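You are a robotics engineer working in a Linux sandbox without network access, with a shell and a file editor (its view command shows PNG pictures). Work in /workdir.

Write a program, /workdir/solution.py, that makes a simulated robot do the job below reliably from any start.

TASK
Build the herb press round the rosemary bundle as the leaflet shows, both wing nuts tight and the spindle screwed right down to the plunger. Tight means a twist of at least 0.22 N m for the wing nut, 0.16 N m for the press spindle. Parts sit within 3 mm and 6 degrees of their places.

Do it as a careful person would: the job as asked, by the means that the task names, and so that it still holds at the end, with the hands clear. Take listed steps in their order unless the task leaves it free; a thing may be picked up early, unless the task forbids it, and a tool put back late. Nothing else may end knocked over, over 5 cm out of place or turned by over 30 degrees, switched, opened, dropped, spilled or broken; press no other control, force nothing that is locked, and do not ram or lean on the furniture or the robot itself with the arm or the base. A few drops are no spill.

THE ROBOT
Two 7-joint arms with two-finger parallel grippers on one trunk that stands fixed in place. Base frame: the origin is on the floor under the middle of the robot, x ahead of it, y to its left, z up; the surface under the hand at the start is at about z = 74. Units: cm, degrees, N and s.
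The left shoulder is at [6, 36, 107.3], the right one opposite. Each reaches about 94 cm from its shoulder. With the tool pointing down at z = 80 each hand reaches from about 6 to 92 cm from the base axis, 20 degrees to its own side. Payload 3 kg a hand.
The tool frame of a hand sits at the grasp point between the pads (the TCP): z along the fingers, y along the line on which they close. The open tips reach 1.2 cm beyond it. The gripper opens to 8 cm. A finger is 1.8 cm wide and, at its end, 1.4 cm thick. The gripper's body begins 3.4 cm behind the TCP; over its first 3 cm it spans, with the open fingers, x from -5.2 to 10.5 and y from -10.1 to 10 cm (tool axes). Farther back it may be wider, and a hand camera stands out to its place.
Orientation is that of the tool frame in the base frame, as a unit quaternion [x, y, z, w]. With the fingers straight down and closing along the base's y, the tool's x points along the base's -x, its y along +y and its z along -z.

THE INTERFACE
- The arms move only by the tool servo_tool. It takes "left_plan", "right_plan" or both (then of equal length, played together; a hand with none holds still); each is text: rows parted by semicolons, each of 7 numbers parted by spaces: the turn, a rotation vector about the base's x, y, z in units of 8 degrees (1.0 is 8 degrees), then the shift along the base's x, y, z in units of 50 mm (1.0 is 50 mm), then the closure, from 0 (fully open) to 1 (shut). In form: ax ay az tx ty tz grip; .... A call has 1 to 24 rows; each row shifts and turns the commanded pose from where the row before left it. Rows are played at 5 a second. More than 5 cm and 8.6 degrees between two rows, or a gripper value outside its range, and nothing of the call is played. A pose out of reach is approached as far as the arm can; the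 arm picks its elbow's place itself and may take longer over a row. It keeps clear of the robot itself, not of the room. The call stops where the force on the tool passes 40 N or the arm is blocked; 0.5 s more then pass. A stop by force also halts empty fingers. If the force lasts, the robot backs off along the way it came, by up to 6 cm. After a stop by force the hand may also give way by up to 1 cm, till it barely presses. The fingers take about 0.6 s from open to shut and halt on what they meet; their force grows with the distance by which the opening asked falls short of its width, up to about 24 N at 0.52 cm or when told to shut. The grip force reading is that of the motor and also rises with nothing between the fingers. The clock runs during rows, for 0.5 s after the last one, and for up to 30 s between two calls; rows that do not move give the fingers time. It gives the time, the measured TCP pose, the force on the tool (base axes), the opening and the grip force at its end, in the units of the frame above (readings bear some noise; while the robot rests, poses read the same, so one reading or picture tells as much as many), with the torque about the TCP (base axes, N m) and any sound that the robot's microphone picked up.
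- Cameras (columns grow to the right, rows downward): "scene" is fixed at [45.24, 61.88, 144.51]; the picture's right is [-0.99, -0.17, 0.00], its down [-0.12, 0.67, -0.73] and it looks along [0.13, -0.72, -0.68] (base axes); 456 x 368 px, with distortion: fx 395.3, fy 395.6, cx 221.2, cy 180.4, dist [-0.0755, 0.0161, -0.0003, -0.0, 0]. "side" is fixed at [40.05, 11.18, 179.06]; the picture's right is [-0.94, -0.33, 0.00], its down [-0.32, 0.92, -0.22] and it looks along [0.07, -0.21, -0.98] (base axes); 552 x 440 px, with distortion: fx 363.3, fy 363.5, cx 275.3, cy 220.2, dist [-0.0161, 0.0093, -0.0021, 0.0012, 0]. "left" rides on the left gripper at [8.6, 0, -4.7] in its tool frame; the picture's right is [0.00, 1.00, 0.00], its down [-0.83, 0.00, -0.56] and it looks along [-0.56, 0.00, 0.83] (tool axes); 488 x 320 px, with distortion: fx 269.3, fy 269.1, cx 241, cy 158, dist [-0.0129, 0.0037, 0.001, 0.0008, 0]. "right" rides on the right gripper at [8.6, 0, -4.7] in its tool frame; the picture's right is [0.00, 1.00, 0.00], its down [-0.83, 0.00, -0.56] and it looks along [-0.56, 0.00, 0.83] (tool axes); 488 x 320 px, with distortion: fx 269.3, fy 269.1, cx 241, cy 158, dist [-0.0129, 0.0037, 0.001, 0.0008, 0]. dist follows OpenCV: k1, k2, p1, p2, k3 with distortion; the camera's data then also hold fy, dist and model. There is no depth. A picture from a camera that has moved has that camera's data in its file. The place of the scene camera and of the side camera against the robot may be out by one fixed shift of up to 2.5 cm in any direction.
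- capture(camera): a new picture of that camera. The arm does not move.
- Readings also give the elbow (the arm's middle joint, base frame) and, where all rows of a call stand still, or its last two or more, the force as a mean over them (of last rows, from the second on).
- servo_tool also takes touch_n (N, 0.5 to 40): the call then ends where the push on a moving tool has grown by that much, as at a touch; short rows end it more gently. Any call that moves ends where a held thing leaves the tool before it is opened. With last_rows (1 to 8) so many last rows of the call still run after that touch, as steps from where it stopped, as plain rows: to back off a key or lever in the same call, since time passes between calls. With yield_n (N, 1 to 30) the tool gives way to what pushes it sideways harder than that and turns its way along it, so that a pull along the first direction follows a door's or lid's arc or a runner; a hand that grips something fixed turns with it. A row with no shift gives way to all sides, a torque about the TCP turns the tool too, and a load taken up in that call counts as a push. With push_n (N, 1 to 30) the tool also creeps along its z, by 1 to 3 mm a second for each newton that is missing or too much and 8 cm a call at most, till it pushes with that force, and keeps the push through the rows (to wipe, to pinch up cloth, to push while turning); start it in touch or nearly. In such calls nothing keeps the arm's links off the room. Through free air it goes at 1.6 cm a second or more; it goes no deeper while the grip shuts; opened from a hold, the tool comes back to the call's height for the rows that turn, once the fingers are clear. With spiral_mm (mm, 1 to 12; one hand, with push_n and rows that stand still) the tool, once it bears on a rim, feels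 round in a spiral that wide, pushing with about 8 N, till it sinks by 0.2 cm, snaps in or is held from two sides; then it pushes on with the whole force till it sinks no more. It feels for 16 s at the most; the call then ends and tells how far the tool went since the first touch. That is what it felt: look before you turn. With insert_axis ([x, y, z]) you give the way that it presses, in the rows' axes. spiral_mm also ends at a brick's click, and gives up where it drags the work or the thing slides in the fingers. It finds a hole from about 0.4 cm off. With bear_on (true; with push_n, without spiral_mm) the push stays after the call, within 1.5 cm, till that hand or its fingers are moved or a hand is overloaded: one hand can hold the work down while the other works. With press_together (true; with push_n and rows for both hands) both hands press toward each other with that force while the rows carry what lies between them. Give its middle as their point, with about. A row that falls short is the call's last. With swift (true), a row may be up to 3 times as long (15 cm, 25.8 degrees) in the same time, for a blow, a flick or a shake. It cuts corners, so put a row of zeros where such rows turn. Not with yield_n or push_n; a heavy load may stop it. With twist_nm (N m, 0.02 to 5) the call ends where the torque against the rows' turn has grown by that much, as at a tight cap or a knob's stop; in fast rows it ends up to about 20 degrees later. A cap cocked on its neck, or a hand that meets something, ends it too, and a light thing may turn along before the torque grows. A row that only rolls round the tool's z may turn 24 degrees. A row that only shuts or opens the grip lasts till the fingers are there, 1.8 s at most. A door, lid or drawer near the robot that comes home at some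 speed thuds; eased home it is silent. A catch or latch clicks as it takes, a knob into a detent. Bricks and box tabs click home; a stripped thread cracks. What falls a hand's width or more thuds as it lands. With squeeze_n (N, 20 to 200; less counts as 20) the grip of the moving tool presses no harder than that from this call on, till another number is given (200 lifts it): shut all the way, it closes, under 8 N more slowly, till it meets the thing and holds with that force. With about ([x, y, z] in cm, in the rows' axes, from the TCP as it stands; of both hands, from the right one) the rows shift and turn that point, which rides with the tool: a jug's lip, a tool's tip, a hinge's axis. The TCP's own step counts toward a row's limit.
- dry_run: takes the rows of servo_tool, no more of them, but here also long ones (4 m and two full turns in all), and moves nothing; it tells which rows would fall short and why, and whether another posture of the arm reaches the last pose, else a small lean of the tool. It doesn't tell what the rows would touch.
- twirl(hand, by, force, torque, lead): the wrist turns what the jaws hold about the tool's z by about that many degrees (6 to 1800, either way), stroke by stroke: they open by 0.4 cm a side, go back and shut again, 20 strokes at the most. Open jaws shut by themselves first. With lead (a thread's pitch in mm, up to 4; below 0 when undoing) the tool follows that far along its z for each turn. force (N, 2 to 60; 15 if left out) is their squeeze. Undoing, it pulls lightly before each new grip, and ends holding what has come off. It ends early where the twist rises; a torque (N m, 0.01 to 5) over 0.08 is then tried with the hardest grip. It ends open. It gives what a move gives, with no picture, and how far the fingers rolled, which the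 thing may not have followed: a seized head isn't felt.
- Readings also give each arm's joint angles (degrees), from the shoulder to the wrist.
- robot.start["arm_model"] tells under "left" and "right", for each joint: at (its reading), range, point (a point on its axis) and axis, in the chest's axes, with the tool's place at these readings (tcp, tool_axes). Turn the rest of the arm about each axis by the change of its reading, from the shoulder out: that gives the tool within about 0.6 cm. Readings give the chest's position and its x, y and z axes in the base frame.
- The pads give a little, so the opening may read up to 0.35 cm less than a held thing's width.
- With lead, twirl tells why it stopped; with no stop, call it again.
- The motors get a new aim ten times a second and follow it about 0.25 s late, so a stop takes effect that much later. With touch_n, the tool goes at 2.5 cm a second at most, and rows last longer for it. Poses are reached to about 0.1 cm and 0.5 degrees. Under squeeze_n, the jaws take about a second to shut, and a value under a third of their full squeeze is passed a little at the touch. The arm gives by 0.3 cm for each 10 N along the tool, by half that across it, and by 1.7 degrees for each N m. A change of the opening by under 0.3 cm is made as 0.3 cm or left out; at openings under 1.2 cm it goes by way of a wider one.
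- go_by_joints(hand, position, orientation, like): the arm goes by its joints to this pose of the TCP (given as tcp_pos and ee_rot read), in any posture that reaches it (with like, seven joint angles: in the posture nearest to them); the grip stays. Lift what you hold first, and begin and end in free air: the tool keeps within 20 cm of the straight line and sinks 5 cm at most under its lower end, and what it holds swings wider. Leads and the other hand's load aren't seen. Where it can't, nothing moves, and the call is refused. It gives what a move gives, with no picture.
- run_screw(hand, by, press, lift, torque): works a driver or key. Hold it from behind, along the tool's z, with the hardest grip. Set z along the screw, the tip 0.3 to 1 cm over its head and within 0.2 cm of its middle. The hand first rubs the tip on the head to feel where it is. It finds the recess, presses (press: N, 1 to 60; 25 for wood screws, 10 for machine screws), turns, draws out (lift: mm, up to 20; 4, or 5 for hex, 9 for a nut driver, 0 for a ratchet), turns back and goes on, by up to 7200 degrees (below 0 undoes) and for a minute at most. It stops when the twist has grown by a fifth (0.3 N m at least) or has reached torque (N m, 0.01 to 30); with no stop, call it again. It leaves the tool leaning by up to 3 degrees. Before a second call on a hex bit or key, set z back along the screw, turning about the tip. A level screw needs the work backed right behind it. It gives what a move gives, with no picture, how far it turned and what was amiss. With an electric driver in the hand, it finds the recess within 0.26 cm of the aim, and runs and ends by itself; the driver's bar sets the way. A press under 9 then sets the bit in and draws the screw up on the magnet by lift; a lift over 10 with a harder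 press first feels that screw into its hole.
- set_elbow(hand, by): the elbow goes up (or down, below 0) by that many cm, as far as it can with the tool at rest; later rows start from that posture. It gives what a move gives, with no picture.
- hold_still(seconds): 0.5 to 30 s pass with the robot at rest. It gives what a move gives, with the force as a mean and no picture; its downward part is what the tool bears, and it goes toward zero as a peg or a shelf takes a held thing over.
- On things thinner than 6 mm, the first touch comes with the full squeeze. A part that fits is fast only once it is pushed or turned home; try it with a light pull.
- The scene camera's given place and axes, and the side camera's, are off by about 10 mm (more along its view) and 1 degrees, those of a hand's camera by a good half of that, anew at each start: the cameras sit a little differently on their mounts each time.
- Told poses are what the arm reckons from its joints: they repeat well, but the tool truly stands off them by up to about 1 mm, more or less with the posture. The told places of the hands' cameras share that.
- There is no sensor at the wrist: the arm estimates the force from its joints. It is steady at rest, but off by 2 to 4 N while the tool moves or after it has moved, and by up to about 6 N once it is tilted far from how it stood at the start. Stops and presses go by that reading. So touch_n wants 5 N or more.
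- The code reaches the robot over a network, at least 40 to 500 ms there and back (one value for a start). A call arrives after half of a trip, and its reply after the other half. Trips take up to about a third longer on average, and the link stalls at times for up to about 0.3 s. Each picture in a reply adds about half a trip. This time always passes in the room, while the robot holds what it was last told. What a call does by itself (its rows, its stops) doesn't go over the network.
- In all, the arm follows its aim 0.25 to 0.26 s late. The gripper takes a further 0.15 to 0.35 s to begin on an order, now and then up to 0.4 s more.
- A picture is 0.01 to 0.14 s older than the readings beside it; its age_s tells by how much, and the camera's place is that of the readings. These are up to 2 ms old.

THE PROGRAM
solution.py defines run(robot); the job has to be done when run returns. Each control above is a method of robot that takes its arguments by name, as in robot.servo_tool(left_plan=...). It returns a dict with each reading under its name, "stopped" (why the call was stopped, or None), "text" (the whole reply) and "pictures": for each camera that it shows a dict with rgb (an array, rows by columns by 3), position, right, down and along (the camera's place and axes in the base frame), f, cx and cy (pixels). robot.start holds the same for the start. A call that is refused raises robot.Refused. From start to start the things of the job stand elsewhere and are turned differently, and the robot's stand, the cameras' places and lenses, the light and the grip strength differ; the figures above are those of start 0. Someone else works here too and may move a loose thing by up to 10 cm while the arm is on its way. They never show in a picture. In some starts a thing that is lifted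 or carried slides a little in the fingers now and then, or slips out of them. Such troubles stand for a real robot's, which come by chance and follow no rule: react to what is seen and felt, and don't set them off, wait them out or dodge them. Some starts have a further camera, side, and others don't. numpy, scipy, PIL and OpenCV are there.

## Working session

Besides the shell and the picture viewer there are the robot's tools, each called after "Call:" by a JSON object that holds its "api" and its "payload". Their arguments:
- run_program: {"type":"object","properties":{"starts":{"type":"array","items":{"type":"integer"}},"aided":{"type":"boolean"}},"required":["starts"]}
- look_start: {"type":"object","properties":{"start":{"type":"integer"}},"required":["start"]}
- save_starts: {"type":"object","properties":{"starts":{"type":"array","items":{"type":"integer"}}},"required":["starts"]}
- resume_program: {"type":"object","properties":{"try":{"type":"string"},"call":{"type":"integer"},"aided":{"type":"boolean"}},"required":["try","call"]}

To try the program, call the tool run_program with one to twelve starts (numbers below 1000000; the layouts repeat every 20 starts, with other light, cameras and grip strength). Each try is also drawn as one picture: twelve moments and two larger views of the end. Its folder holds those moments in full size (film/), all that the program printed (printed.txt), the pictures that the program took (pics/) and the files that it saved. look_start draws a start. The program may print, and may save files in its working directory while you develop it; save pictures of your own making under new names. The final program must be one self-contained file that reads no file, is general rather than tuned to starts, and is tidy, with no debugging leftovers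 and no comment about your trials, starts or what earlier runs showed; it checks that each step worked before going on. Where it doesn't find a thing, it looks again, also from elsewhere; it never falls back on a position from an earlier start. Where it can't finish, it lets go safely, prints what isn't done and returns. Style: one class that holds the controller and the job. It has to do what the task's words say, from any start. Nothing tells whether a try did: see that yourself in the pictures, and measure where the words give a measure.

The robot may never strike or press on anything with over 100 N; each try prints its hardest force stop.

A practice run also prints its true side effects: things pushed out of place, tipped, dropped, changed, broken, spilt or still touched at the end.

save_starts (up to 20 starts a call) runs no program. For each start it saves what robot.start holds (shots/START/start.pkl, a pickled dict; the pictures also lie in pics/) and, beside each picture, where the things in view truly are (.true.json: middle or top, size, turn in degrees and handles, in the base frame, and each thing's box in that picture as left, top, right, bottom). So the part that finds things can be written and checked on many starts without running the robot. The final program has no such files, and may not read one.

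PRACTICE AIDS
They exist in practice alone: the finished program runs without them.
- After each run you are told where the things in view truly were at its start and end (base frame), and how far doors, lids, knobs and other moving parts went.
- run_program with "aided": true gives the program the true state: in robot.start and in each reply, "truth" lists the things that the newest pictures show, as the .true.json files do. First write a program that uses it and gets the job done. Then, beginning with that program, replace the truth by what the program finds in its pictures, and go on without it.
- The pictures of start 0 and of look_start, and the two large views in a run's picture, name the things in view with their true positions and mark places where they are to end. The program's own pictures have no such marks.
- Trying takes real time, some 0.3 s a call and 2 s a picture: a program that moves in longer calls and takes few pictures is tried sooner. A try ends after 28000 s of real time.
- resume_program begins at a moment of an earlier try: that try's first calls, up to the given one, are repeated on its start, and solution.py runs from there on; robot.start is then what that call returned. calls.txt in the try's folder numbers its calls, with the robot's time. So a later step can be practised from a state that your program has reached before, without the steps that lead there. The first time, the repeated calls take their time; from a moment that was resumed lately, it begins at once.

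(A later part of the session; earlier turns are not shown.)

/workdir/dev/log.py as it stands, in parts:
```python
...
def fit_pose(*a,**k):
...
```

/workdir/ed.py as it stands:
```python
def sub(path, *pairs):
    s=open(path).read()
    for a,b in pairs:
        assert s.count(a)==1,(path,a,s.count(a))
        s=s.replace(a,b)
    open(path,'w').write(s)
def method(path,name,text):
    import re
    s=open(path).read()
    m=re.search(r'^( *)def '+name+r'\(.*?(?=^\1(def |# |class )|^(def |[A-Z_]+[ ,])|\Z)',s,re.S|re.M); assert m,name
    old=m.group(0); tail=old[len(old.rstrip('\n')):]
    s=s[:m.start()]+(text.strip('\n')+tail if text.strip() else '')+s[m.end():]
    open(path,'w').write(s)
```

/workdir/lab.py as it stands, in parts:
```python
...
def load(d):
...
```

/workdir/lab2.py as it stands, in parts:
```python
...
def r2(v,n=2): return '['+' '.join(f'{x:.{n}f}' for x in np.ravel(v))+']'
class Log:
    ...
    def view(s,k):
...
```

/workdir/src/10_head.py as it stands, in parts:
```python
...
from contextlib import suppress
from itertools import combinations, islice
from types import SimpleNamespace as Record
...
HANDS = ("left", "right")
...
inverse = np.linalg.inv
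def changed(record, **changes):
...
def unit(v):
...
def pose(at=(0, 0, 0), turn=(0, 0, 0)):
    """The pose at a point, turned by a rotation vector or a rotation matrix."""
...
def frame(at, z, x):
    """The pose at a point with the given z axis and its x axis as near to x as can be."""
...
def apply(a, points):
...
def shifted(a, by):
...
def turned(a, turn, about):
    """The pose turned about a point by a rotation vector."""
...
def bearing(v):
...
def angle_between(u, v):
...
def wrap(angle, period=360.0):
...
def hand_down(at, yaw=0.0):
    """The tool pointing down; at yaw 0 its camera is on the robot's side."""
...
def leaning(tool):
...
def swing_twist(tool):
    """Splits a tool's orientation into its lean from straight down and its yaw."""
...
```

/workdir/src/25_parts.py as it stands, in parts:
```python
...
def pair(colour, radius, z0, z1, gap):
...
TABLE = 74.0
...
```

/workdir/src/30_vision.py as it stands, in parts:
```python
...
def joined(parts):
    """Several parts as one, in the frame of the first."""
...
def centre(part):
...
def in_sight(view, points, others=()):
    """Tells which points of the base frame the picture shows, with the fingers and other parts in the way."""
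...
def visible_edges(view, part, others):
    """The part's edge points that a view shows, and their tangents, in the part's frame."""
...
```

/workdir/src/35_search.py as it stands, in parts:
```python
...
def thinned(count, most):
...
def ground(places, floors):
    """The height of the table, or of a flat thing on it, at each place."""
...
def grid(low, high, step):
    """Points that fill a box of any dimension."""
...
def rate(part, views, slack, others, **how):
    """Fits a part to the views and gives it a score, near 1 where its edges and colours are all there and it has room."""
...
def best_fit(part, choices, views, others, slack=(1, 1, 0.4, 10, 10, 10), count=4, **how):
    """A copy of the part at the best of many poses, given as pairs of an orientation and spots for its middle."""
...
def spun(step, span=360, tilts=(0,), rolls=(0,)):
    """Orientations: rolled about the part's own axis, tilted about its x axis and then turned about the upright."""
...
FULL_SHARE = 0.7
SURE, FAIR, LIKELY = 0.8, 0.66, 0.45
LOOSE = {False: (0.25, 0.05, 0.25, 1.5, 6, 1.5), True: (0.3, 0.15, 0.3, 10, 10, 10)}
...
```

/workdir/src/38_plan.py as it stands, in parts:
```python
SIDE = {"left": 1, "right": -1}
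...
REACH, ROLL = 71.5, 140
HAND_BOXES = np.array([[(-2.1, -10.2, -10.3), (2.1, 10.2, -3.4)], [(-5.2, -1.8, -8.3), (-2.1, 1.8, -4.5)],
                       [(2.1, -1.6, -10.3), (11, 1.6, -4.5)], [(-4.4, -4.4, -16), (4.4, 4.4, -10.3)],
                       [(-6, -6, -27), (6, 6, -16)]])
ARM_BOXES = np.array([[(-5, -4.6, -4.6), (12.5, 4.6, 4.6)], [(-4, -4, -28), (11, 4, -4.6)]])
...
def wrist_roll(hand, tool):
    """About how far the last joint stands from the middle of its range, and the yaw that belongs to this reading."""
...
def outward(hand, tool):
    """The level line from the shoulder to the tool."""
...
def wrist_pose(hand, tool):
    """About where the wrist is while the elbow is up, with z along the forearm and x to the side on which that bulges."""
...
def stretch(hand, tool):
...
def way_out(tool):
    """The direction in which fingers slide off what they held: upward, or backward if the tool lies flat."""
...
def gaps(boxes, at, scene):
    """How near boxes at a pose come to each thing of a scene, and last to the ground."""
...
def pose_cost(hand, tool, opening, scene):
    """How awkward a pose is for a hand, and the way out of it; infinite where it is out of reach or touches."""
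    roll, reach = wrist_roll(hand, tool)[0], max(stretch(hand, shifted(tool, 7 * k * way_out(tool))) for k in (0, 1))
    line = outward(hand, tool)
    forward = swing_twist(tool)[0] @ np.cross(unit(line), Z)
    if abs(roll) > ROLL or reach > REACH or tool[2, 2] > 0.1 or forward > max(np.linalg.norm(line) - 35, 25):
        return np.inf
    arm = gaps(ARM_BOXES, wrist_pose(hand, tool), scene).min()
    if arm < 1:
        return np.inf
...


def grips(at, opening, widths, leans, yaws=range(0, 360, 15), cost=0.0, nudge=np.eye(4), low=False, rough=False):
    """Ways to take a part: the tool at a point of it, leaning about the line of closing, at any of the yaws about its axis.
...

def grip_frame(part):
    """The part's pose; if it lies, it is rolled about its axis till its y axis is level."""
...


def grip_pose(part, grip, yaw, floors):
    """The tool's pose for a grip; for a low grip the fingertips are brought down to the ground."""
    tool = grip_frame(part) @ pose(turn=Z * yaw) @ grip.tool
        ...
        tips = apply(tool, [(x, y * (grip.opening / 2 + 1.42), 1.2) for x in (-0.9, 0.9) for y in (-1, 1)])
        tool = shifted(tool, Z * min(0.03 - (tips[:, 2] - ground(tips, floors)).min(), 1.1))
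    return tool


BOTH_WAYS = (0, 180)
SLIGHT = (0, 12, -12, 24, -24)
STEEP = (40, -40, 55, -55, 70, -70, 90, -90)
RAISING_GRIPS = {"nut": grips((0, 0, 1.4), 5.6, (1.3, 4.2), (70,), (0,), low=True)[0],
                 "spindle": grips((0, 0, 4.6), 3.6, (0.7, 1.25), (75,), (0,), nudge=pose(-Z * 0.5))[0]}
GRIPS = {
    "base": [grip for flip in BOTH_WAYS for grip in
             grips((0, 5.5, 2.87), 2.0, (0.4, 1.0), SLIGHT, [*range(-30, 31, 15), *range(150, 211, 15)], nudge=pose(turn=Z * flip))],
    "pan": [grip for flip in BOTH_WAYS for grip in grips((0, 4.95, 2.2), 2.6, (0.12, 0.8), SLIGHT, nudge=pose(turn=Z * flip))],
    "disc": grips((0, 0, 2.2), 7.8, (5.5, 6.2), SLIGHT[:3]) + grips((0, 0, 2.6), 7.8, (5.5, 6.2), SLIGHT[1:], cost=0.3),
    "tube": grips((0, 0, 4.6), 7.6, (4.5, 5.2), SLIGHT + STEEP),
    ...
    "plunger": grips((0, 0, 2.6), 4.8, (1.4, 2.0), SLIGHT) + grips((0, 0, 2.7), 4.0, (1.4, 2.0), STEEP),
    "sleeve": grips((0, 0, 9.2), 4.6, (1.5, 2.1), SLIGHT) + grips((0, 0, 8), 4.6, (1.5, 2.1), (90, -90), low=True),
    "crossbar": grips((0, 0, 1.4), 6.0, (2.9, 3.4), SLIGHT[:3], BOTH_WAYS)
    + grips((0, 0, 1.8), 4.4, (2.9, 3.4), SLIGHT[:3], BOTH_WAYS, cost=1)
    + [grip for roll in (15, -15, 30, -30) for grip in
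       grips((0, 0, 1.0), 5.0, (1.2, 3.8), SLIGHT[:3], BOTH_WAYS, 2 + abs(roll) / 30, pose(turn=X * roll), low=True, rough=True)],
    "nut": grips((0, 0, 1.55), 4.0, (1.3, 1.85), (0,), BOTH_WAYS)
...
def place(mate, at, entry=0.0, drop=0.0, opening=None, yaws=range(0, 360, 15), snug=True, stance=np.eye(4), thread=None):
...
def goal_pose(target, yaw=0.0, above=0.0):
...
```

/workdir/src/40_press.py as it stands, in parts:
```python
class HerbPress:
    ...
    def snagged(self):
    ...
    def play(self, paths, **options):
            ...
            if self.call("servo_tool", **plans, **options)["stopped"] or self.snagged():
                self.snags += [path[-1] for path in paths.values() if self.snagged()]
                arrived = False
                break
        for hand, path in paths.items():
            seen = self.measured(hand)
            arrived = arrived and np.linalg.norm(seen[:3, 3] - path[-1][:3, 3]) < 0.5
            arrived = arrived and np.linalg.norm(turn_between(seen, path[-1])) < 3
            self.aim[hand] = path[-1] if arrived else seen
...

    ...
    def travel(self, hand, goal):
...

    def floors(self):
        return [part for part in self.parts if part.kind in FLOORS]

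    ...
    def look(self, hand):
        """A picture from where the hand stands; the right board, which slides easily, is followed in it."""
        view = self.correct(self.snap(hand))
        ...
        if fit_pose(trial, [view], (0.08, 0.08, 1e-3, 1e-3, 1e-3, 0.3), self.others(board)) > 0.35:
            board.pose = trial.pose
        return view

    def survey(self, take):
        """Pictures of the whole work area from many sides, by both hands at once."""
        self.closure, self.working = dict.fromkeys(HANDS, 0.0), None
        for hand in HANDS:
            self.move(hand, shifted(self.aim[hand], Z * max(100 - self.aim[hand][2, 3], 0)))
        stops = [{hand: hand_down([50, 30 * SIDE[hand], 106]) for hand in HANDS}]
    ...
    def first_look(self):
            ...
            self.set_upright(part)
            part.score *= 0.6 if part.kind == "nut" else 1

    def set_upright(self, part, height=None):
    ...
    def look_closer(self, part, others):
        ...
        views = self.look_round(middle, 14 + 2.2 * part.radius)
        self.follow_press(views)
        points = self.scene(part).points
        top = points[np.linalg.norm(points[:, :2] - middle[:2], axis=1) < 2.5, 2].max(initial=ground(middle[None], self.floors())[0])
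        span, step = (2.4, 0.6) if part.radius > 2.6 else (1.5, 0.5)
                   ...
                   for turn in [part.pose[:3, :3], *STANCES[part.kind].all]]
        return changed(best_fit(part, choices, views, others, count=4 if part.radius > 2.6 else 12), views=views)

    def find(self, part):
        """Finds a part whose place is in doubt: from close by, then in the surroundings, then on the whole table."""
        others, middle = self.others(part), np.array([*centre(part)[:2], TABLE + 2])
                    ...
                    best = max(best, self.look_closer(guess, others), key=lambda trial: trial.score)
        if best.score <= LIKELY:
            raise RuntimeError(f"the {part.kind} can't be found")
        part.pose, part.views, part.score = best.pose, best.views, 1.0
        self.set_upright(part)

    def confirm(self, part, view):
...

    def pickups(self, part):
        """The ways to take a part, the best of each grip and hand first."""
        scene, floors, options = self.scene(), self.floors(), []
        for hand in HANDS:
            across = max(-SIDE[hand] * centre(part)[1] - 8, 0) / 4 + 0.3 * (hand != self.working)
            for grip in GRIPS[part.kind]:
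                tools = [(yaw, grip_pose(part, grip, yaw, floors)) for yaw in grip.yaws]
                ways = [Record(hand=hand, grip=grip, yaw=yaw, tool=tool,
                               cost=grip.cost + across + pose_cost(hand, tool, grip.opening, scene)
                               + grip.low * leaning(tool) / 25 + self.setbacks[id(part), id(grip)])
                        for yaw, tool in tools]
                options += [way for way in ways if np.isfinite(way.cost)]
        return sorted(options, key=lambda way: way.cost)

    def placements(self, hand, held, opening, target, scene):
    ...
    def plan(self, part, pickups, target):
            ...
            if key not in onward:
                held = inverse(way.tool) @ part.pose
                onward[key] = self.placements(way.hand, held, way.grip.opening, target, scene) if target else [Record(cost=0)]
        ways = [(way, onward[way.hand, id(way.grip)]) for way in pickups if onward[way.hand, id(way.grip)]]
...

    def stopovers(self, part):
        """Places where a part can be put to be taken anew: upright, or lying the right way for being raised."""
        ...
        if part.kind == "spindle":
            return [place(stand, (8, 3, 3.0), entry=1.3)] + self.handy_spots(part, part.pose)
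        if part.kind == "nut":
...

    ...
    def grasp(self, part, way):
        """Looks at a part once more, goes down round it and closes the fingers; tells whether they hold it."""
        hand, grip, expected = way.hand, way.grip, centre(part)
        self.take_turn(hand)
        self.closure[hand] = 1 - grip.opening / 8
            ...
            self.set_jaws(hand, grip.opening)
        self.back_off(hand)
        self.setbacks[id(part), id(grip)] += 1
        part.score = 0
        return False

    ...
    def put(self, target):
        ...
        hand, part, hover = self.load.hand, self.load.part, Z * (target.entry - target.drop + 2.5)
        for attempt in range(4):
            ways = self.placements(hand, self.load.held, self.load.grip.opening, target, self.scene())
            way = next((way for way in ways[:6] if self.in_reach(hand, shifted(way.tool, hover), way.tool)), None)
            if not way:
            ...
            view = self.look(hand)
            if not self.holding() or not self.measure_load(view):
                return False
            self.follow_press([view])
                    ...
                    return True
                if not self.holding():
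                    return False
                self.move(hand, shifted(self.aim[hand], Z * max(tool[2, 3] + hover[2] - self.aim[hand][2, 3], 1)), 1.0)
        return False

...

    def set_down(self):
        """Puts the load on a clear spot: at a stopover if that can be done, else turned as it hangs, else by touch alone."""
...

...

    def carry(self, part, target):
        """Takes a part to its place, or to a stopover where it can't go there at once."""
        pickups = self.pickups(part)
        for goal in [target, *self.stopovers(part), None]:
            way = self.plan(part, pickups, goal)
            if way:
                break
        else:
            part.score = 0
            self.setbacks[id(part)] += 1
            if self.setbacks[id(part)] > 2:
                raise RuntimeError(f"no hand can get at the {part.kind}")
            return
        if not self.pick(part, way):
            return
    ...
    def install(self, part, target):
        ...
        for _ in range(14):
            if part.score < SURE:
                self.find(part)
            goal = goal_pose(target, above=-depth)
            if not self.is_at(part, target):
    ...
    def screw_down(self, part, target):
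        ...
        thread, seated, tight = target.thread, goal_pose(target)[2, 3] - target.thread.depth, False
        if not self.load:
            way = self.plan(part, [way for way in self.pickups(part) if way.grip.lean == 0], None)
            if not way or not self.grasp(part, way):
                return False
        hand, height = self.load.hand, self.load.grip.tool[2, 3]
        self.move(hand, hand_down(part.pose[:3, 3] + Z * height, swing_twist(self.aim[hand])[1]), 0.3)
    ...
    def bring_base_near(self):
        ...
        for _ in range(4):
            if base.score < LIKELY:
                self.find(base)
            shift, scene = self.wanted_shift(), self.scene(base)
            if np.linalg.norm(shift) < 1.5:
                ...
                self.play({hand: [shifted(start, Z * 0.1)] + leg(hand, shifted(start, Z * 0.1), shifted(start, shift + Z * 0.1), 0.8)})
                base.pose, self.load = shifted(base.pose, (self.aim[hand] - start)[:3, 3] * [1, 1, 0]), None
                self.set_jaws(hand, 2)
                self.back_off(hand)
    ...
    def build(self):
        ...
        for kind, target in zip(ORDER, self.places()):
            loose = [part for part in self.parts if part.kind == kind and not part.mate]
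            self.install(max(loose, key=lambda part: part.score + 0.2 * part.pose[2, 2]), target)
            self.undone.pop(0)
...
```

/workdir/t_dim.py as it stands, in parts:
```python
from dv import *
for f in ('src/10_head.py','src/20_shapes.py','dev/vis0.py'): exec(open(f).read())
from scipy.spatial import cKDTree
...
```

View /workdir/v/a.png

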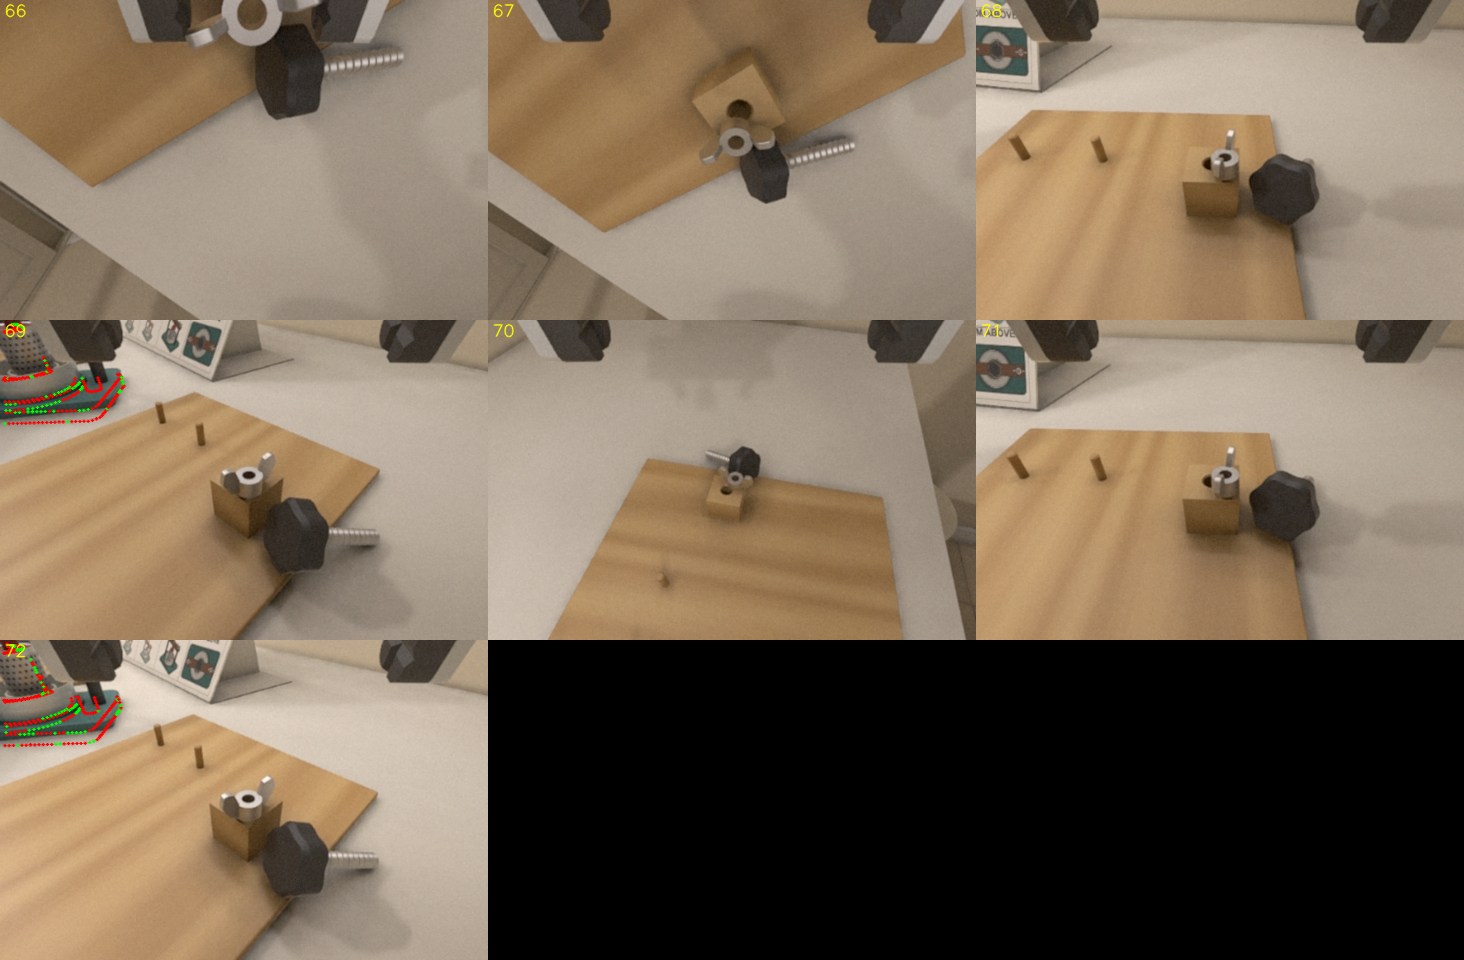

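```bash
cd /workdir && cp -r src src_021b && python - <<'EOF'
from ed import *
P='src/40_press.py'
sub('src/10_head.py',('from itertools import combinations, islice','from itertools import chain, combinations'))
sub('src/38_plan.py',
('''HAND_BOXES = np.array([[(-2.1, -10.2, -10.3), (2.1, 10.2, -3.4)], [(-5.2, -1.8, -8.3), (-2.1, 1.8, -4.5)],
                       [(2.1, -1.6, -10.3), (11, 1.6, -4.5)], [(-4.4, -4.4, -16), (4.4, 4.4, -10.3)],
                       [(-6, -6, -27), (6, 6, -16)]])''',
'''HAND_BOXES = np.array([[(-2.1, -10.2, -10.3), (2.1, 10.2, -3.4)], [(-5.2, -1.8, -8.3), (-2.1, 1.8, -4.5)],
                       [(2.1, -1.6, -10.3), (11, 1.6, -4.5)], [(-3, -6, -10.3), (3, 6, -7)],
                       [(-4.4, -4.4, -16), (4.4, 4.4, -10.3)], [(-3.6, -9, -16), (3.6, 9, -10.3)], [(-6, -6, -27), (6, 6, -16)]])'''),
('''    roll, reach = wrist_roll(hand, tool)[0], max(stretch(hand, shifted(tool, 7 * k * way_out(tool))) for k in (0, 1))
    line = outward(hand, tool)
''','''    ends, line = (tool, shifted(tool, 7 * way_out(tool))), outward(hand, tool)
    roll, reach = wrist_roll(hand, tool)[0], max(stretch(hand, end) for end in ends)
'''),
('''    arm = gaps(ARM_BOXES, wrist_pose(hand, tool), scene).min()
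''','''    arm = min(gaps(ARM_BOXES, wrist_pose(hand, end), scene).min() for end in ends)
'''),
('''    """The tool's pose for a grip; for a low grip the fingertips are brought down to the ground."""''',
 '''    """The tool's pose for a grip; for a low grip the fingertips are brought down to what the part lies on."""'''),
('''        tool = shifted(tool, Z * min(0.03 - (tips[:, 2] - ground(tips, floors)).min(), 1.1))
''','''        lowest, level = apply(part.pose, part.cloud)[:, 2].min(), ground(tips, floors)
        level = level if lowest < TABLE + 2 else lowest + 0.1
        tool = shifted(tool, Z * min(0.03 - (tips[:, 2] - level).min(), 1.1))
'''),
('''RAISING_GRIPS = {"nut": grips((0, 0, 1.4), 5.6, (1.3, 4.2), (70,), (0,), low=True)[0],
''','''RAISING_GRIPS = {"nut": grips((0, 0, 1.4), 5.6, (1.3, 4.2), (70,), (0,), low=True)[0],
                 "sleeve": grips((0, 0, 8), 4.6, (1.5, 2.1), (90,), (0,), low=True)[0],
'''),
('''    "sleeve": grips((0, 0, 9.2), 4.6, (1.5, 2.1), SLIGHT) + grips((0, 0, 8), 4.6, (1.5, 2.1), (90, -90), low=True),
''','''    "sleeve": grips((0, 0, 9.2), 4.6, (1.5, 2.1), SLIGHT)
    + [grip for height in (8, 9.5, 6.5) for opening in (4.6, 3.0) for grip in
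       grips((0, 0, height), opening, (1.5, 2.1), (70, -70, 90, -90), (0, 180, 30, -30, 150, 210),
             abs(height - 8) / 3 + (4.6 - opening) / 3, low=True)],
'''),
('''def grip_frame(part):''','''def flips(part):
    """The turns that leave a part as it is: a lying one with two like ends may be raised by either."""
    alike = part.kind in ("tube", "bundle", "sleeve") and part.pose[2, 2] < 0.7
    return [turned(np.eye(4), X * angle, part.middle) for angle in BOTH_WAYS[:1 + alike]]


def grip_frame(part):'''))

sub(P,
('''                self.snags += [path[-1] for path in paths.values() if self.snagged()]
                arrived = False
                break
''','''                arrived = False
                break
        if self.snagged() and self.parts:
            self.snags += [path[-1] for path in paths.values()]
            self.part("base").score = 0
'''),
('''    def floors(self):
''','''    def loose(self):
        return [part for part in self.others(self.load and self.load.part) if part.kind in ORDER and not part.mate]

    def floors(self):
'''),
('''        """A picture from where the hand stands; the right board, which slides easily, is followed in it."""''',
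 '''        """A picture from where the hand stands. The right board is followed in it, and a part that has gone is missed."""'''),
('''            board.pose = trial.pose
        return view
''','''            board.pose = trial.pose
        for part in self.loose():
            others, points = self.others(part), apply(part.pose, part.cloud[thinned(len(part.cloud), 60)])
            near = np.linalg.norm(centre(part) - view.eye[:3, 3]) < 45
            if part.score > FAIR and near and in_sight(view, points, others).mean() > 0.6:
                part.score *= rate(changed(part), [view], (0.3, 0.3, 0.2, 3, 3, 5), others, reaches=(3, 2, 1)) > MISSING
        return view
'''),
('''            part.score *= 0.6 if part.kind == "nut" else 1
''','''            part.score = min(part.score, SURE - 0.01) if part.kind == "nut" else part.score
'''),
('''        self.follow_press(views)
        points = self.scene(part).points
''','''        self.follow_press(views)
        points = self.scene(part).points
'''),
('''        return changed(best_fit(part, choices, views, others, count=4 if part.radius > 2.6 else 12), views=views)
''','''        best = best_fit(part, choices, views, others, count=4 if part.radius > 2.6 else 12)
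        return changed(best, views=views, score=best.score * (1 if len(views) > 1 else 0.6))
'''),
('''        """Finds a part whose place is in doubt: from close by, then in the surroundings, then on the whole table."""''',
 '''        """Looks for a part from close by, then in the surroundings, then on the whole table; tells whether it is found."""'''),
('''        if best.score <= LIKELY:
            raise RuntimeError(f"the {part.kind} can't be found")
        part.pose, part.views, part.score = best.pose, best.views, 1.0
        self.set_upright(part)
''','''        if best.score > LIKELY:
            part.pose, part.views, part.score = best.pose, best.views, 1.0
            self.set_upright(part)
        return best.score > LIKELY

    def clear_doubts(self):
        """Finds the press and the loose parts anew where their places are in doubt."""
        base = self.part("base")
        if base.score < FAIR:
            self.follow_press(self.look_round(base.pose[:3, 3] + 4 * Z, 30))
        for part in [base, *self.loose()]:
            if part.score < FAIR and not self.find(part):
                part.score = FAIR
'''))
method(P,'follow_press','''
    def follow_press(self, views):
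        """Follows the base, and with it all that is mounted, in views from near by; if it has gone, it is looked for there."""
        base = self.part("base")
        members = [base] + [part for part in self.parts if part.mate]
        press, others = joined(members), self.others(*members)
        if base.score >= FAIR:
            views = [view for view in views if np.linalg.norm(view.eye[:3, 3] - centre(press)) < 32]
        if sum(len(visible_edges(view, press, others)[0]) for view in views) < 80:
            return
        share = max(fit_pose(press, views, (0.1, 0.1, 1e-3, 1e-3, 1e-3, 0.6), others) for _ in range(2))
        if base.score < FAIR or share < 0.3:
            spots = centre(press) + grid((-10, -10, 0), (10, 10, 0), 0.5)
            choices = [(turn @ press.pose[:3, :3], spots) for turn in spun(3, 3, rolls=range(-24, 25, 3))]
            press = best_fit(press, choices, views, others, (1, 1, 1e-3, 1e-3, 1e-3, 5))
            base.score = float(press.score > (LIKELY if len(views) > 1 else FAIR))
        if base.score >= FAIR:
            change = press.pose @ inverse(base.pose)
            for part in members:
                if np.linalg.norm(apply(change, centre(part)) - centre(part)) > 0.15:
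                    part.views = list(views)
                part.pose = change @ part.pose
''')
method(P,'pickups','''
    def pickups(self, part):
        """The ways to take a part, the best first."""
        scene, ways = self.scene(), []
        for flip, grip in product(flips(part), GRIPS[part.kind]):
            for yaw in grip.yaws:
                tool = grip_pose(changed(part, pose=part.pose @ flip), grip, yaw, scene.floors)
                cost = grip.cost + grip.low * leaning(tool) / 25 + self.setbacks[id(part), id(grip)]
                for hand in HANDS:
                    across = max(-SIDE[hand] * centre(part)[1] - 8, 0) / 4 + 0.3 * (hand != self.working)
                    ways.append(Record(hand=hand, grip=grip, flip=flip, yaw=yaw, tool=tool,
                                       cost=cost + across + pose_cost(hand, tool, grip.opening, scene)))
        return sorted((way for way in ways if np.isfinite(way.cost)), key=lambda way: way.cost)
''')
sub('src/10_head.py',('chain, combinations','chain, combinations, product'))
sub(P,('held = inverse(way.tool) @ part.pose\n','held = inverse(way.tool) @ part.pose @ way.flip\n'),
('''        hand, grip, expected = way.hand, way.grip, centre(part)
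''','''        hand, grip, expected, part.pose = way.hand, way.grip, centre(part), part.pose @ way.flip
'''))
method(P,'stopovers','''
    def stopovers(self, part, target):
        """Places where a part can be put to be taken anew: upright, or lying the right way for being raised."""
        stand, top, axis = self.part("right board"), GRIPS[part.kind][0], part.pose[:3, 2]
        if part.kind == "spindle":
            yield place(stand, (8, 3, 3.0), entry=1.3)
        elif part.kind == "nut" and axis[2] < 0.7:
            corners = [place(stand, (x, y, 4.3), 0.2, 0.2, 5.0, snug=False) for x in (7.3, 8.7) for y in (2.3, 3.7)]
            yield from self.handy(part, corners, top, ["right"])
        elif part.kind != "sleeve":
            hands = [hand for hand in HANDS if self.placements(hand, inverse(top.tool), top.opening, target, self.scene(part))]
            upright = frame((0, 0, 0), Z, part.pose[:3, 0 if abs(part.pose[2, 0]) < 0.7 else 1])
            yield from self.handy(part, self.clear_spots(part, upright), top, hands or HANDS)
        level = frame((0, 0, 0), axis * [1, 1, 0], part.pose[:3, 0])
        yield from self.lying_spots(part, level if part.kind == "nut" and axis[2] < 0.7 else part.pose)
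''')
method(P,'handy_spots','''
    def lying_spots(self, part, like):
        """A few clear spots from which a part that lies like a pose can well be taken to be raised."""
        if part.kind not in RAISING_GRIPS or like[2, 2] > 0.7:
            return []
        return self.handy(part, self.clear_spots(part, like), RAISING_GRIPS[part.kind], ["right"])

    def handy(self, part, spots, grip, hands):
        """The first few of the spots, each with the yaws at which one of the hands can best take the part again by a grip."""
        scene, found = self.scene(part), []
        for spot in spots:
            tools = [grip_pose(changed(part, pose=goal_pose(spot, yaw)), grip, 0, scene.floors) for yaw in range(0, 360, 15)]
            costs = [min(pose_cost(hand, tool, grip.opening, scene) + (abs(wrist_roll(hand, tool)[0]) > 100) for hand in hands)
                     for tool in tools]
            costs = {yaw: min(costs[(yaw + turn) // 15 % 24] for turn in grip.yaws) for yaw in spot.yaws}
            least = max(min(costs.values()), 0.5)
            found.append((least, changed(spot, yaws=[yaw for yaw in costs if costs[yaw] < least + 0.5])))
            if sum(cost < 1 for cost, _ in found) == 4:
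                break
        return [spot for _, spot in sorted(found, key=lambda pair: pair[0])[:4] if spot.yaws]
''')
sub(P,
('''        for attempt in range(4):
            ways = self.placements(hand, self.load.held, self.load.grip.opening, target, self.scene())
''','''        missed = []
        for attempt in range(4):
            ways = self.placements(hand, self.load.held, self.load.grip.opening, target, self.scene())
            ways.sort(key=lambda way: way.cost + 0.6 * sum(abs(wrap(way.yaw - yaw)) < 40 for yaw in missed))
'''),
('''            if not self.holding() or not self.measure_load(view):
''','''            if not self.holding() or not (self.measure_load(view) or self.load.grip.rough):
'''),
('''                if not self.holding():
                    return False
                self.move(hand, shifted(self.aim[hand], Z * max(''','''                if not self.holding():
                    return False
                missed.append(way.yaw)
                self.move(hand, shifted(self.aim[hand], Z * max('''))
method(P,'set_down','''
    def set_down(self, target=None):
        """Puts the load down: at a stopover on the way to a place, else on a clear spot as it hangs, else by touch alone."""
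        hand, part = self.load.hand, self.load.part
        part.pose = shifted(self.load.taken, (self.aim[hand] - self.load.taken)[:3, 3]) @ self.load.held
        spots = self.lying_spots(part, part.pose) + self.clear_spots(part, part.pose)[:3]
        for spot in [*(self.stopovers(part, target) if target and not self.load.grip.rough else []), *spots]:
            if self.holding() and self.put(spot):
                self.let_go(spot)
        if self.holding():
            spot = goal_pose(spots[0])[:3, 3] if spots else centre(self.part(f"{hand} board"))
            self.travel(hand, hand_down(spot + Z * (2 * part.radius + 2), swing_twist(self.aim[hand])[1]))
            self.lower(hand, spot[2] + 1.4, spot[2] + 2.5)
            self.release()

    def make_room(self, part):
        """For a part that no hand can get at: has it looked at again, and from the second time on moves a neighbour away."""
        part.score = 0
        self.setbacks[id(part)] += 1
        if self.setbacks[id(part)] > 5:
            raise RuntimeError(f"no hand can get at the {part.kind}")
        neighbours = [other for other in self.loose() if other is not part and self.setbacks[id(part)] > 1]
        for other in sorted(neighbours, key=lambda other: np.linalg.norm(centre(other) - centre(part)) - other.radius)[:2]:
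            way = self.plan(other, self.pickups(other), None)
            if way and self.pick(other, way):
                self.set_down()
                return
''')
method(P,'carry','''
    def carry(self, part, target):
        """Takes a part to its place, or to a stopover where it can't go there at once."""
        pickups = self.pickups(part)
        plans = ((goal, self.plan(part, pickups, goal)) for goal in chain([target], self.stopovers(part, target), [None]))
        goal, way = next((plan for plan in plans if plan[1]), (None, None))
        if not way:
            self.make_room(part)
        elif self.pick(part, way) and goal and self.put(goal):
            if goal.thread is not NUT_THREAD:
                self.let_go(goal)
        elif self.holding():
            self.set_down(target)
''')
sub(P,
('''            if part.score < SURE:
                self.find(part)
''','''            if not self.load:
                self.clear_doubts()
            if part.score < SURE and not self.find(part):
                raise RuntimeError(f"the {part.kind} can't be found")
'''),
('''            if base.score < LIKELY:
                self.find(base)
            shift''','''            self.clear_doubts()
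            shift'''),
('''                base.pose, self.load = shifted(base.pose, (self.aim[hand] - start)[:3, 3] * [1, 1, 0]), None
''','''                base.pose, base.score, self.load = shifted(base.pose, (self.aim[hand] - start)[:3, 3] * [1, 1, 0]), 0, None
'''),
('''                self.back_off(hand)
                self.follow_press(self.look_round(base.pose[:3, 3] + 4 * Z, 30), moved=True)
''','''                self.back_off(hand)
'''),
('''            loose = [part for part in self.parts if part.kind == kind and not part.mate]
''','''            loose = [part for part in self.loose() if part.kind == kind]
'''))
sub('src/35_search.py',('SURE, FAIR, LIKELY = 0.8, 0.66, 0.45','SURE, FAIR, LIKELY, MISSING = 0.8, 0.66, 0.45, 0.33'))
EOF
cat > t15.py <<'EOF'
from lab2 import *
def tl(h,T):
    l,y=swing_twist(T); return f'{h[0]} {r2(T[:3,3],1)} lean {np.linalg.norm(l):.0f} roll {wrist_roll(h,T)[0]:.0f} str {stretch(h,T):.0f}'
def show(p,part,target,quiet=False):
    t0=time.time(); pk=p.pickups(part); t1=time.time()
    for i,g in enumerate(chain([target],p.stopovers(part,target),[None])):
        w=p.plan(part,pk,g)
        if w: break
    if not quiet: print(' ',part.kind,r2(centre(part),1),'tilt %.0f'%angle_between(part.pose[:3,2],Z),'axis %.0f'%bearing(part.pose[:,2]),len(pk),'goal',i,w and (tl(w.hand,w.tool),w.grip.lean,round(float(w.cost),1),w.grip.rough),g and (g.mate.kind,r2(g.offset[:3,3],1),len(g.yaws)),'%.1f %.1f s'%(t1-t0,time.time()-t1),flush=True)
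    return w,g
def simulate(p,part,target,n=5):
    """plans carry after carry, taking each to work"""
    for _ in range(n):
        w,g=show(p,part,target)
        if not w or not g: return False
        part.pose=part.pose@w.flip
        end=p.placements(w.hand,inverse(w.tool)@part.pose,w.grip.opening,g,p.scene(part))[0]
        part.pose=goal_pose(g,end.yaw); p.working=w.hand
        if g is target:
            print('     end',tl(w.hand,end.tool),'cost %.1f'%end.cost); part.mate=g.mate
            if g.thread: part.pose=shifted(part.pose,-Z*g.thread.depth)
            return True
if __name__=='__main__':
  for run in sys.argv[1:]:
   for d in sorted(glob.glob('runs/'+run)):
    if not os.path.exists(d+"/log.pkl"): continue
    L=Log(os.path.basename(d)); print(d)
    p=L.press(len(L.raw)-1); done=Counter(q.kind for q in p.parts if q.mate)
    for kind,T in zip(ORDER,p.places()):
        if any(q.mate and q.kind==kind and np.linalg.norm((q.pose-goal_pose(T))[:2,3])<1 for q in p.parts): continue
        part=next(q for q in p.loose() if q.kind==kind)
        if not simulate(p,part,T): print('  STUCK'); break
EOF
timeout 550 python t15.py 021_start205 021_start207 021_start215
```

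```text
runs/021_start205
  nut [63.5 -50.8 79.4] tilt 0 axis 146 34 goal 5 ('r [63.5 -50.8 79.7] lean 0 roll 19 str 51', 0, 3.1, True) None 0.5 0.7 s
  STUCK
runs/021_start207
  sleeve [61.3 -13.8 75.7] tilt 90 axis -75 20 goal 0 ('r [62.3 -17.7 76.0] lean 0 roll 42 str 52', 90, 2.3, False) ('base', '[-7.8 0.0 1.6]', 24) 1.0 0.6 s
     end r [56.8 -1.6 86.9] lean 90 roll -18 str 60 cost 0.5
  sleeve [76.9 -16.3 80.3] tilt 0 axis -134 84 goal 0 ('r [77.0 -16.3 84.0] lean 0 roll -4 str 65', 0, 0.3, False) ('base', '[7.8 0.0 1.6]', 24) 0.7 0.5 s
     end r [69.6 7.4 86.6] lean 0 roll -73 str 68 cost 1.0
  crossbar [59.4 -30.6 75.7] tilt 0 axis -66 10 goal 0 ('r [59.4 -30.6 76.2] lean 0 roll 47 str 46', 0, 1.1, False) ('base', '[0.0 0.0 12.6]', 2) 0.2 0.1 s
     end r [63.3 2.7 88.0] lean 0 roll -43 str 60 cost 0.1
  nut [65.5 -12.7 75.6] tilt 83 axis -160 41 goal 1 ('r [65.2 -12.8 76.2] lean 13 roll -46 str 52', 70, 3.5, False) ('right board', '[7.3 2.3 4.3]', 24) 0.9 0.6 s
  nut [74.1 -33.0 79.4] tilt 0 axis -11 50 goal 0 ('r [74.1 -33.0 79.8] lean 0 roll -12 str 60', 0, 0.3, False) ('base', '[-7.8 0.0 14.8]', 24) 0.5 0.0 s
     end r [57.0 -1.9 90.3] lean 0 roll 48 str 53 cost 0.3
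  nut [68.6 -18.9 75.7] tilt 90 axis 34 47 goal 5 ('r [68.8 -18.8 76.0] lean 0 roll -27 str 57', -90, 1.8, False) ('right board', '[-7.5 -2.0 0.8]', 12) 0.5 1.2 s
  nut [68.2 -18.7 75.6] tilt 90 axis -41 48 goal 1 ('r [68.5 -18.9 76.3] lean 20 roll 90 str 61', 70, 3.1, False) ('right board', '[7.3 2.3 4.3]', 24) 0.8 0.6 s
  nut [74.1 -33.0 79.4] tilt 0 axis -11 49 goal 0 ('r [74.1 -33.0 79.8] lean 0 roll -87 str 60', 0, 0.4, False) ('base', '[7.8 0.0 14.8]', 24) 0.6 0.1 s
     end r [69.6 7.4 90.3] lean 0 roll 47 str 68 cost 0.6
  spindle [76.9 -37.1 76.4] tilt 75 axis 23 6 goal 6 ('r [79.8 -35.9 77.6] lean 0 roll -23 str 66', -75, 4.0, True) None 0.2 0.5 s
  STUCK
runs/021_start215
  nut [76.9 -29.0 79.4] tilt 0 axis 9 26 goal 1 ('r [76.9 -29.0 79.8] lean 0 roll -28 str 63', 0, 0.3, False) ('right board', '[-5.0 -12.0 0.8]', 24) 0.5 1.8 s
  nut [64.4 -15.3 75.9] tilt 0 axis 92 78 goal 0 ('l [64.4 -15.3 76.3] lean 0 roll -86 str 70', 0, 2.5, False) ('base', '[7.8 0.0 14.8]', 24) 0.8 0.1 s
     end l [68.1 14.0 90.3] lean 0 roll 56 str 57 cost 0.0
  spindle [75.4 -34.1 76.3] tilt 75 axis 140 10 goal 0 ('r [76.6 -35.1 76.4] lean 15 roll -79 str 67', 90, 4.6, False) ('crossbar', '[0.0 0.0 1.6]', 24) 0.4 0.1 s
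     end r [62.9 8.2 90.8] lean 90 roll -4 str 64 cost 0.8
```

```bash
cd /workdir && cat > t55.py <<'EOF'
# whole job planned offline from a logged survey
from lab2 import *
from multiprocessing import Pool
def simulate(p,part,target,out,n=6):
    for _ in range(n):
        pk=p.pickups(part)
        for i,g in enumerate(chain([target],p.stopovers(part,target),[None])):
            w=p.plan(part,pk,g)
            if w: break
        if not w: out.append('NOWAY'); return False
        part.pose=part.pose@w.flip; held=inverse(w.tool)@part.pose
        if not g:
            spots=p.lying_spots(part,part.pose)+p.clear_spots(part,part.pose)[:3]
            g=next((s for s in [*([] if w.grip.rough else p.stopovers(part,target)),*spots] if p.placements(w.hand,held,w.grip.opening,s,p.scene(part))),None)
            if not g: out.append('NOSPOT'); return False
            out.append('rough')
        end=p.placements(w.hand,held,w.grip.opening,g,p.scene(part))[0]
        part.pose=goal_pose(g,end.yaw); p.working=w.hand
        out.append(f'{w.hand[0]}{w.grip.lean or ""}:{w.cost:.1f}>{"" if g is target else "blk" if g.offset[2,3]>2 else "brd"}{end.cost:.1f}')
        if g is target:
            part.mate=g.mate
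            if g.thread: part.pose=shifted(part.pose,-Z*g.thread.depth)
            return True
    out.append('LOOP')
def one(d):
    L=Log(os.path.basename(d)); t0=time.time()
    if len(L.raw)<17: return
    p=L.press(16); b=p.part('base'); sh=p.wanted_shift(); out=[r2(sh[:2],0)]
    if np.linalg.norm(sh)>=1.5:
        sh=sh+unit(sh); scene=p.scene(b)
        ways=[way for way in p.pickups(b) if all(np.isfinite(pose_cost(way.hand, shifted(way.tool, sh * share), 2, scene)) for share in (0.33, 0.66, 1))]
        out.append(f'drag {len(ways)} {ways[0].cost:.1f}' if ways else 'NODRAG')
        if ways: b.pose=shifted(b.pose,sh)
    for kind,T in zip(ORDER,p.places()):
        part=next(q for q in p.loose() if q.kind==kind); out.append('|'+kind[:3])
        if not simulate(p,part,T,out):
            part.pose=goal_pose(T); part.mate=T.mate
    print(d[5:],' '.join(out),'%.0fs'%(time.time()-t0),flush=True)
if __name__=='__main__':
    ds=[d for pat in sys.argv[1:] for d in sorted(glob.glob('runs/'+pat)) if os.path.exists(d+'/log.pkl')]
    with Pool(2) as P: P.map(one,ds,1)
EOF
timeout 575 python t55.py '021_*' 019_start112 019_start113 019_start117 019_start5002 019_start5011 018_start106 018_start116 017_start4
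```

```text
021_start201 [0 0] |pan l:0.1>0.3 |dis l:0.0>2.2 |tub l:0.1>0.1 |bun l:0.0>0.1 |plu l:0.1>0.2 |sle r:0.6>0.8 |sle r:0.3>0.8 |cro r:0.0>0.1 |nut r70:2.9>blk0.7 r:0.3>0.3 |nut r70:7.4>blk0.7 r:0.3>0.3 |spi r75:2.9>0.2 20s
021_start200 [-1 3] drag 24 0.9 |pan l:0.4>0.4 |dis l:0.0>2.4 |tub l:0.1>0.3 |bun l:0.0>0.2 |plu l:0.1>0.4 |sle r:0.6>0.8 |sle r:0.3>0.8 |cro r:1.0>0.2 |nut r90:1.9>brd0.1 r70:2.5>blk0.8 r:0.3>0.3 |nut r70:3.6>blk0.8 r:0.3>0.3 |spi r75:3.0>0.7 21s
021_start203 [-11 -1] drag 30 1.2 |pan l:0.4>0.2 |dis l-12:0.8>brd0.6 l:0.2>2.2 |tub l:0.1>0.2 |bun l:0.0>0.1 |plu l:0.1>0.3 |sle r:0.7>0.9 |sle r:0.5>0.8 |cro r:1.6>0.1 |nut r70:3.5>blk0.9 r:0.4>0.4 |nut r-90:4.2>brd0.4 r70:2.7>blk1.0 r:0.4>0.3 |spi r75:3.8>0.5 21s
021_start205 [0 0] |pan l:0.1>0.2 |dis l:0.0>2.2 |tub l:0.1>0.2 |bun l:0.0>0.1 |plu l:0.1>0.3 |sle r:0.6>0.8 |sle r:0.3>0.8 |cro r:0.2>0.3 |nut r90:1.8>brd0.0 r90:1.8>brd0.0 r90:1.8>brd0.0 r90:1.8>brd0.0 r90:1.8>brd0.0 r90:1.8>brd0.0 LOOP |nut r:0.0>0.3 |spi r75:3.1>0.7 32s
021_start207 [-6 0] drag 55 1.0 |pan l:0.1>0.2 |dis l:0.0>2.2 |tub l:0.7>0.1 |bun l:0.0>0.1 |plu l:0.1>0.2 |sle r:0.6>0.8 |sle r:0.3>0.9 |cro r:1.1>0.1 |nut r70:3.6>blk2.3 r:0.3>0.3 |nut r-90:1.8>brd0.2 r70:3.1>blk2.7 r:0.4>0.4 |spi rough r-75:4.0>brd2.7 r75:3.3>0.3 21s
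021_start208 [0 0] |pan l:0.1>0.2 |dis l:0.0>2.2 |tub l:0.1>0.2 |bun l:0.0>0.1 |plu l:0.1>0.3 |sle r:0.6>0.8 |sle r:0.3>0.8 |cro r12:1.4>0.2 |nut r70:3.6>blk1.5 r:0.3>0.3 |nut r70:6.4>blk1.3 r:0.4>0.3 |spi rough r-75:4.0>brd0.2 r75:3.1>1.2 20s
021_start209 [0 0] |pan l:0.1>0.3 |dis l:0.0>2.2 |tub l:0.1>0.1 |bun l:0.0>0.1 |plu l:0.1>0.3 |sle r:0.6>0.8 |sle r:0.3>0.8 |cro r:1.1>0.1 |nut r70:2.4>blk0.7 r:0.3>0.3 |nut r70:2.3>blk0.8 r:0.3>0.3 |spi rough r-75:3.9>brd0.2 r75:2.9>0.3 19s
021_start210 [-15 1] drag 19 1.0 |pan r:0.1>0.2 |dis l:0.6>2.3 |tub l:0.1>0.3 |bun l:0.1>0.2 |plu l-24:1.6>1.5 |sle r:0.9>0.8 |sle r:0.6>0.8 |cro r:1.1>0.1 |nut r-90:2.0>brd0.5 r70:2.4>blk1.3 r:0.3>0.3 |nut r70:2.3>blk1.2 r:0.3>0.3 |spi r90:3.9>3.0 17s
021_start214 [0 2] drag 35 0.9 |pan l:0.1>0.3 |dis l:0.0>2.2 |tub l:0.1>0.1 |bun l:0.0>0.1 |plu l:0.1>0.3 |sle r:0.6>0.8 |sle r:0.3>0.8 |cro r12:0.5>0.3 |nut r70:2.2>blk0.9 r:0.3>0.3 |nut r70:3.4>blk0.9 r:0.3>0.3 |spi rough r-75:3.1>brd0.2 r75:3.2>2.1 18s
021_start215 [-7 0] drag 42 0.9 |pan l:0.1>0.4 |dis l:1.1>2.3 |tub l-12:0.7>0.4 |bun l-12:0.5>0.2 |plu l-12:1.3>0.5 |sle r24:1.4>0.8 |sle r-12:0.7>0.9 |cro r:1.1>0.1 |nut r-90:1.9>brd0.5 r70:2.2>blk2.9 r:0.3>0.3 |nut r70:2.4>blk6.5 r:0.3>1.9 |spi r90:4.4>1.0 15s
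021_start218 [-2 3] drag 34 0.9 |pan l:0.5>0.4 |dis NOWAY |tub l:0.1>0.2 |bun l:0.0>0.1 |plu l:0.1>0.3 |sle r:0.6>0.8 |sle r:0.3>0.8 |cro r:0.1>0.1 |nut r-106:3.2>brd1.1 r70:2.6>blk4.0 r:0.3>0.3 |nut r-90:2.8>brd0.6 r70:2.7>blk2.4 r:0.3>0.3 |spi rough r-75:4.7>brd0.4 r75:2.9>0.5 24s
021_start219 [-6 -4] drag 49 1.1 |pan l:0.1>0.1 |dis l:0.0>2.2 |tub l:0.1>0.2 |bun l:0.0>0.1 |plu l:0.1>0.3 |sle r:0.6>0.9 |sle r:0.3>0.9 |cro r:0.0>0.1 |nut r70:2.1>blk1.1 r:0.3>0.3 |nut r90:4.4>brd0.0 r70:2.5>blk1.6 r:0.3>0.4 |spi r75:3.0>0.5 20s
019_start112 [-3 3] drag 23 0.9 |pan l:0.4>0.3 |dis l:0.0>2.3 |tub l:0.1>0.3 |bun l:0.0>0.2 |plu l-12:0.7>0.5 |sle r:0.6>0.8 |sle r:0.3>0.8 |cro r:1.0>0.1 |nut rough r-90:5.5>brd0.4 r70:2.1>blk0.5 r:0.3>0.3 |nut r70:3.6>blk0.5 r:0.3>0.3 |spi r90:4.1>3.0 19s
019_start113 [0 0] |pan l:0.1>0.4 |dis l:0.0>2.3 |tub l:0.1>0.1 |bun l:0.0>0.1 |plu l:0.1>0.2 |sle r:0.6>0.9 |sle r:0.3>0.9 |cro r:0.2>0.1 |nut r70:2.5>blk0.7 r:0.3>0.4 |nut r90:1.9>brd0.2 r70:2.3>blk0.7 r:0.3>0.4 |spi r90:2.8>0.5 21s
019_start117 [0 0] |pan l:0.1>0.2 |dis l:0.0>2.2 |tub l:0.1>0.2 |bun l:0.0>0.1 |plu l:0.1>0.3 |sle r:0.6>1.0 |sle r:0.3>0.9 |cro r:1.4>0.1 |nut rough r90:5.4>brd0.0 r70:2.3>blk0.5 r:0.3>0.5 |nut r70:2.8>blk0.5 r:0.3>0.4 |spi r75:2.8>0.7 18s
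019_start5002 [0 0] |pan l:0.4>0.2 |dis l:0.0>2.2 |tub l:0.1>0.1 |bun l:0.0>0.1 |plu l:0.1>0.3 |sle r:0.6>0.9 |sle r:0.3>0.9 |cro r:0.4>0.1 |nut r70:2.6>blk0.6 r:0.3>0.4 |nut r70:2.4>blk0.5 r:0.3>0.4 |spi r75:3.2>0.5 18s
018_start106 [0 0] |pan l:0.1>0.3 |dis l:0.0>2.4 |tub l:0.1>0.2 |bun l:0.0>0.2 |plu l:0.1>0.3 |sle r:0.6>0.8 |sle r:0.3>0.9 |cro r:1.2>0.3 |nut r70:3.1>blk2.9 r:0.3>0.3 |nut r:0.3>0.4 |spi r90:4.4>blk2.5 r:0.0>0.1 15s
019_start5011 [0 0] |pan l:0.4>0.3 |dis l:0.0>2.3 |tub l:0.1>0.2 |bun l:0.0>0.1 |plu l12:0.7>0.6 |sle r:0.6>0.8 |sle r:0.3>0.8 |cro r:1.2>0.2 |nut r-90:2.7>brd0.5 r70:2.8>blk0.8 r:0.3>0.3 |nut r-90:1.8>brd0.3 r70:2.3>blk0.8 r:0.3>0.4 |spi rough r-75:3.1>brd0.4 r75:3.2>1.1 23s
017_start4 [0 0] |pan l:0.1>0.2 |dis l:0.0>2.2 |tub l:0.1>0.2 |bun l:0.0>0.2 |plu l:0.1>0.3 |sle r:0.6>0.8 |sle r:0.3>0.8 |cro r:1.1>0.2 |nut r70:2.5>blk0.4 r:0.3>0.3 |nut r106:3.1>brd0.1 r70:2.2>blk0.7 r:0.3>0.3 |spi r75:5.4>0.8 18s
018_start116 [-1 0] |pan l:0.1>0.2 |dis l:0.0>2.2 |tub l:0.1>0.2 |bun l:0.0>0.1 |plu l-12:0.4>0.6 |sle r:0.6>1.1 |sle r:0.3>0.8 |cro rough r:3.0>brd0.5 rough r:3.8>brd0.3 rough r:3.8>brd0.3 rough r:3.8>brd0.3 rough r:3.8>brd0.3 rough r:3.8>brd0.3 LOOP |nut r70:2.5>blk1.3 r:0.3>0.7 |nut r-90:2.6>brd0.6 r70:2.5>blk1.4 r:0.3>0.3 |spi rough r-75:4.2>brd0.2 r75:3.2>0.9 28s
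```

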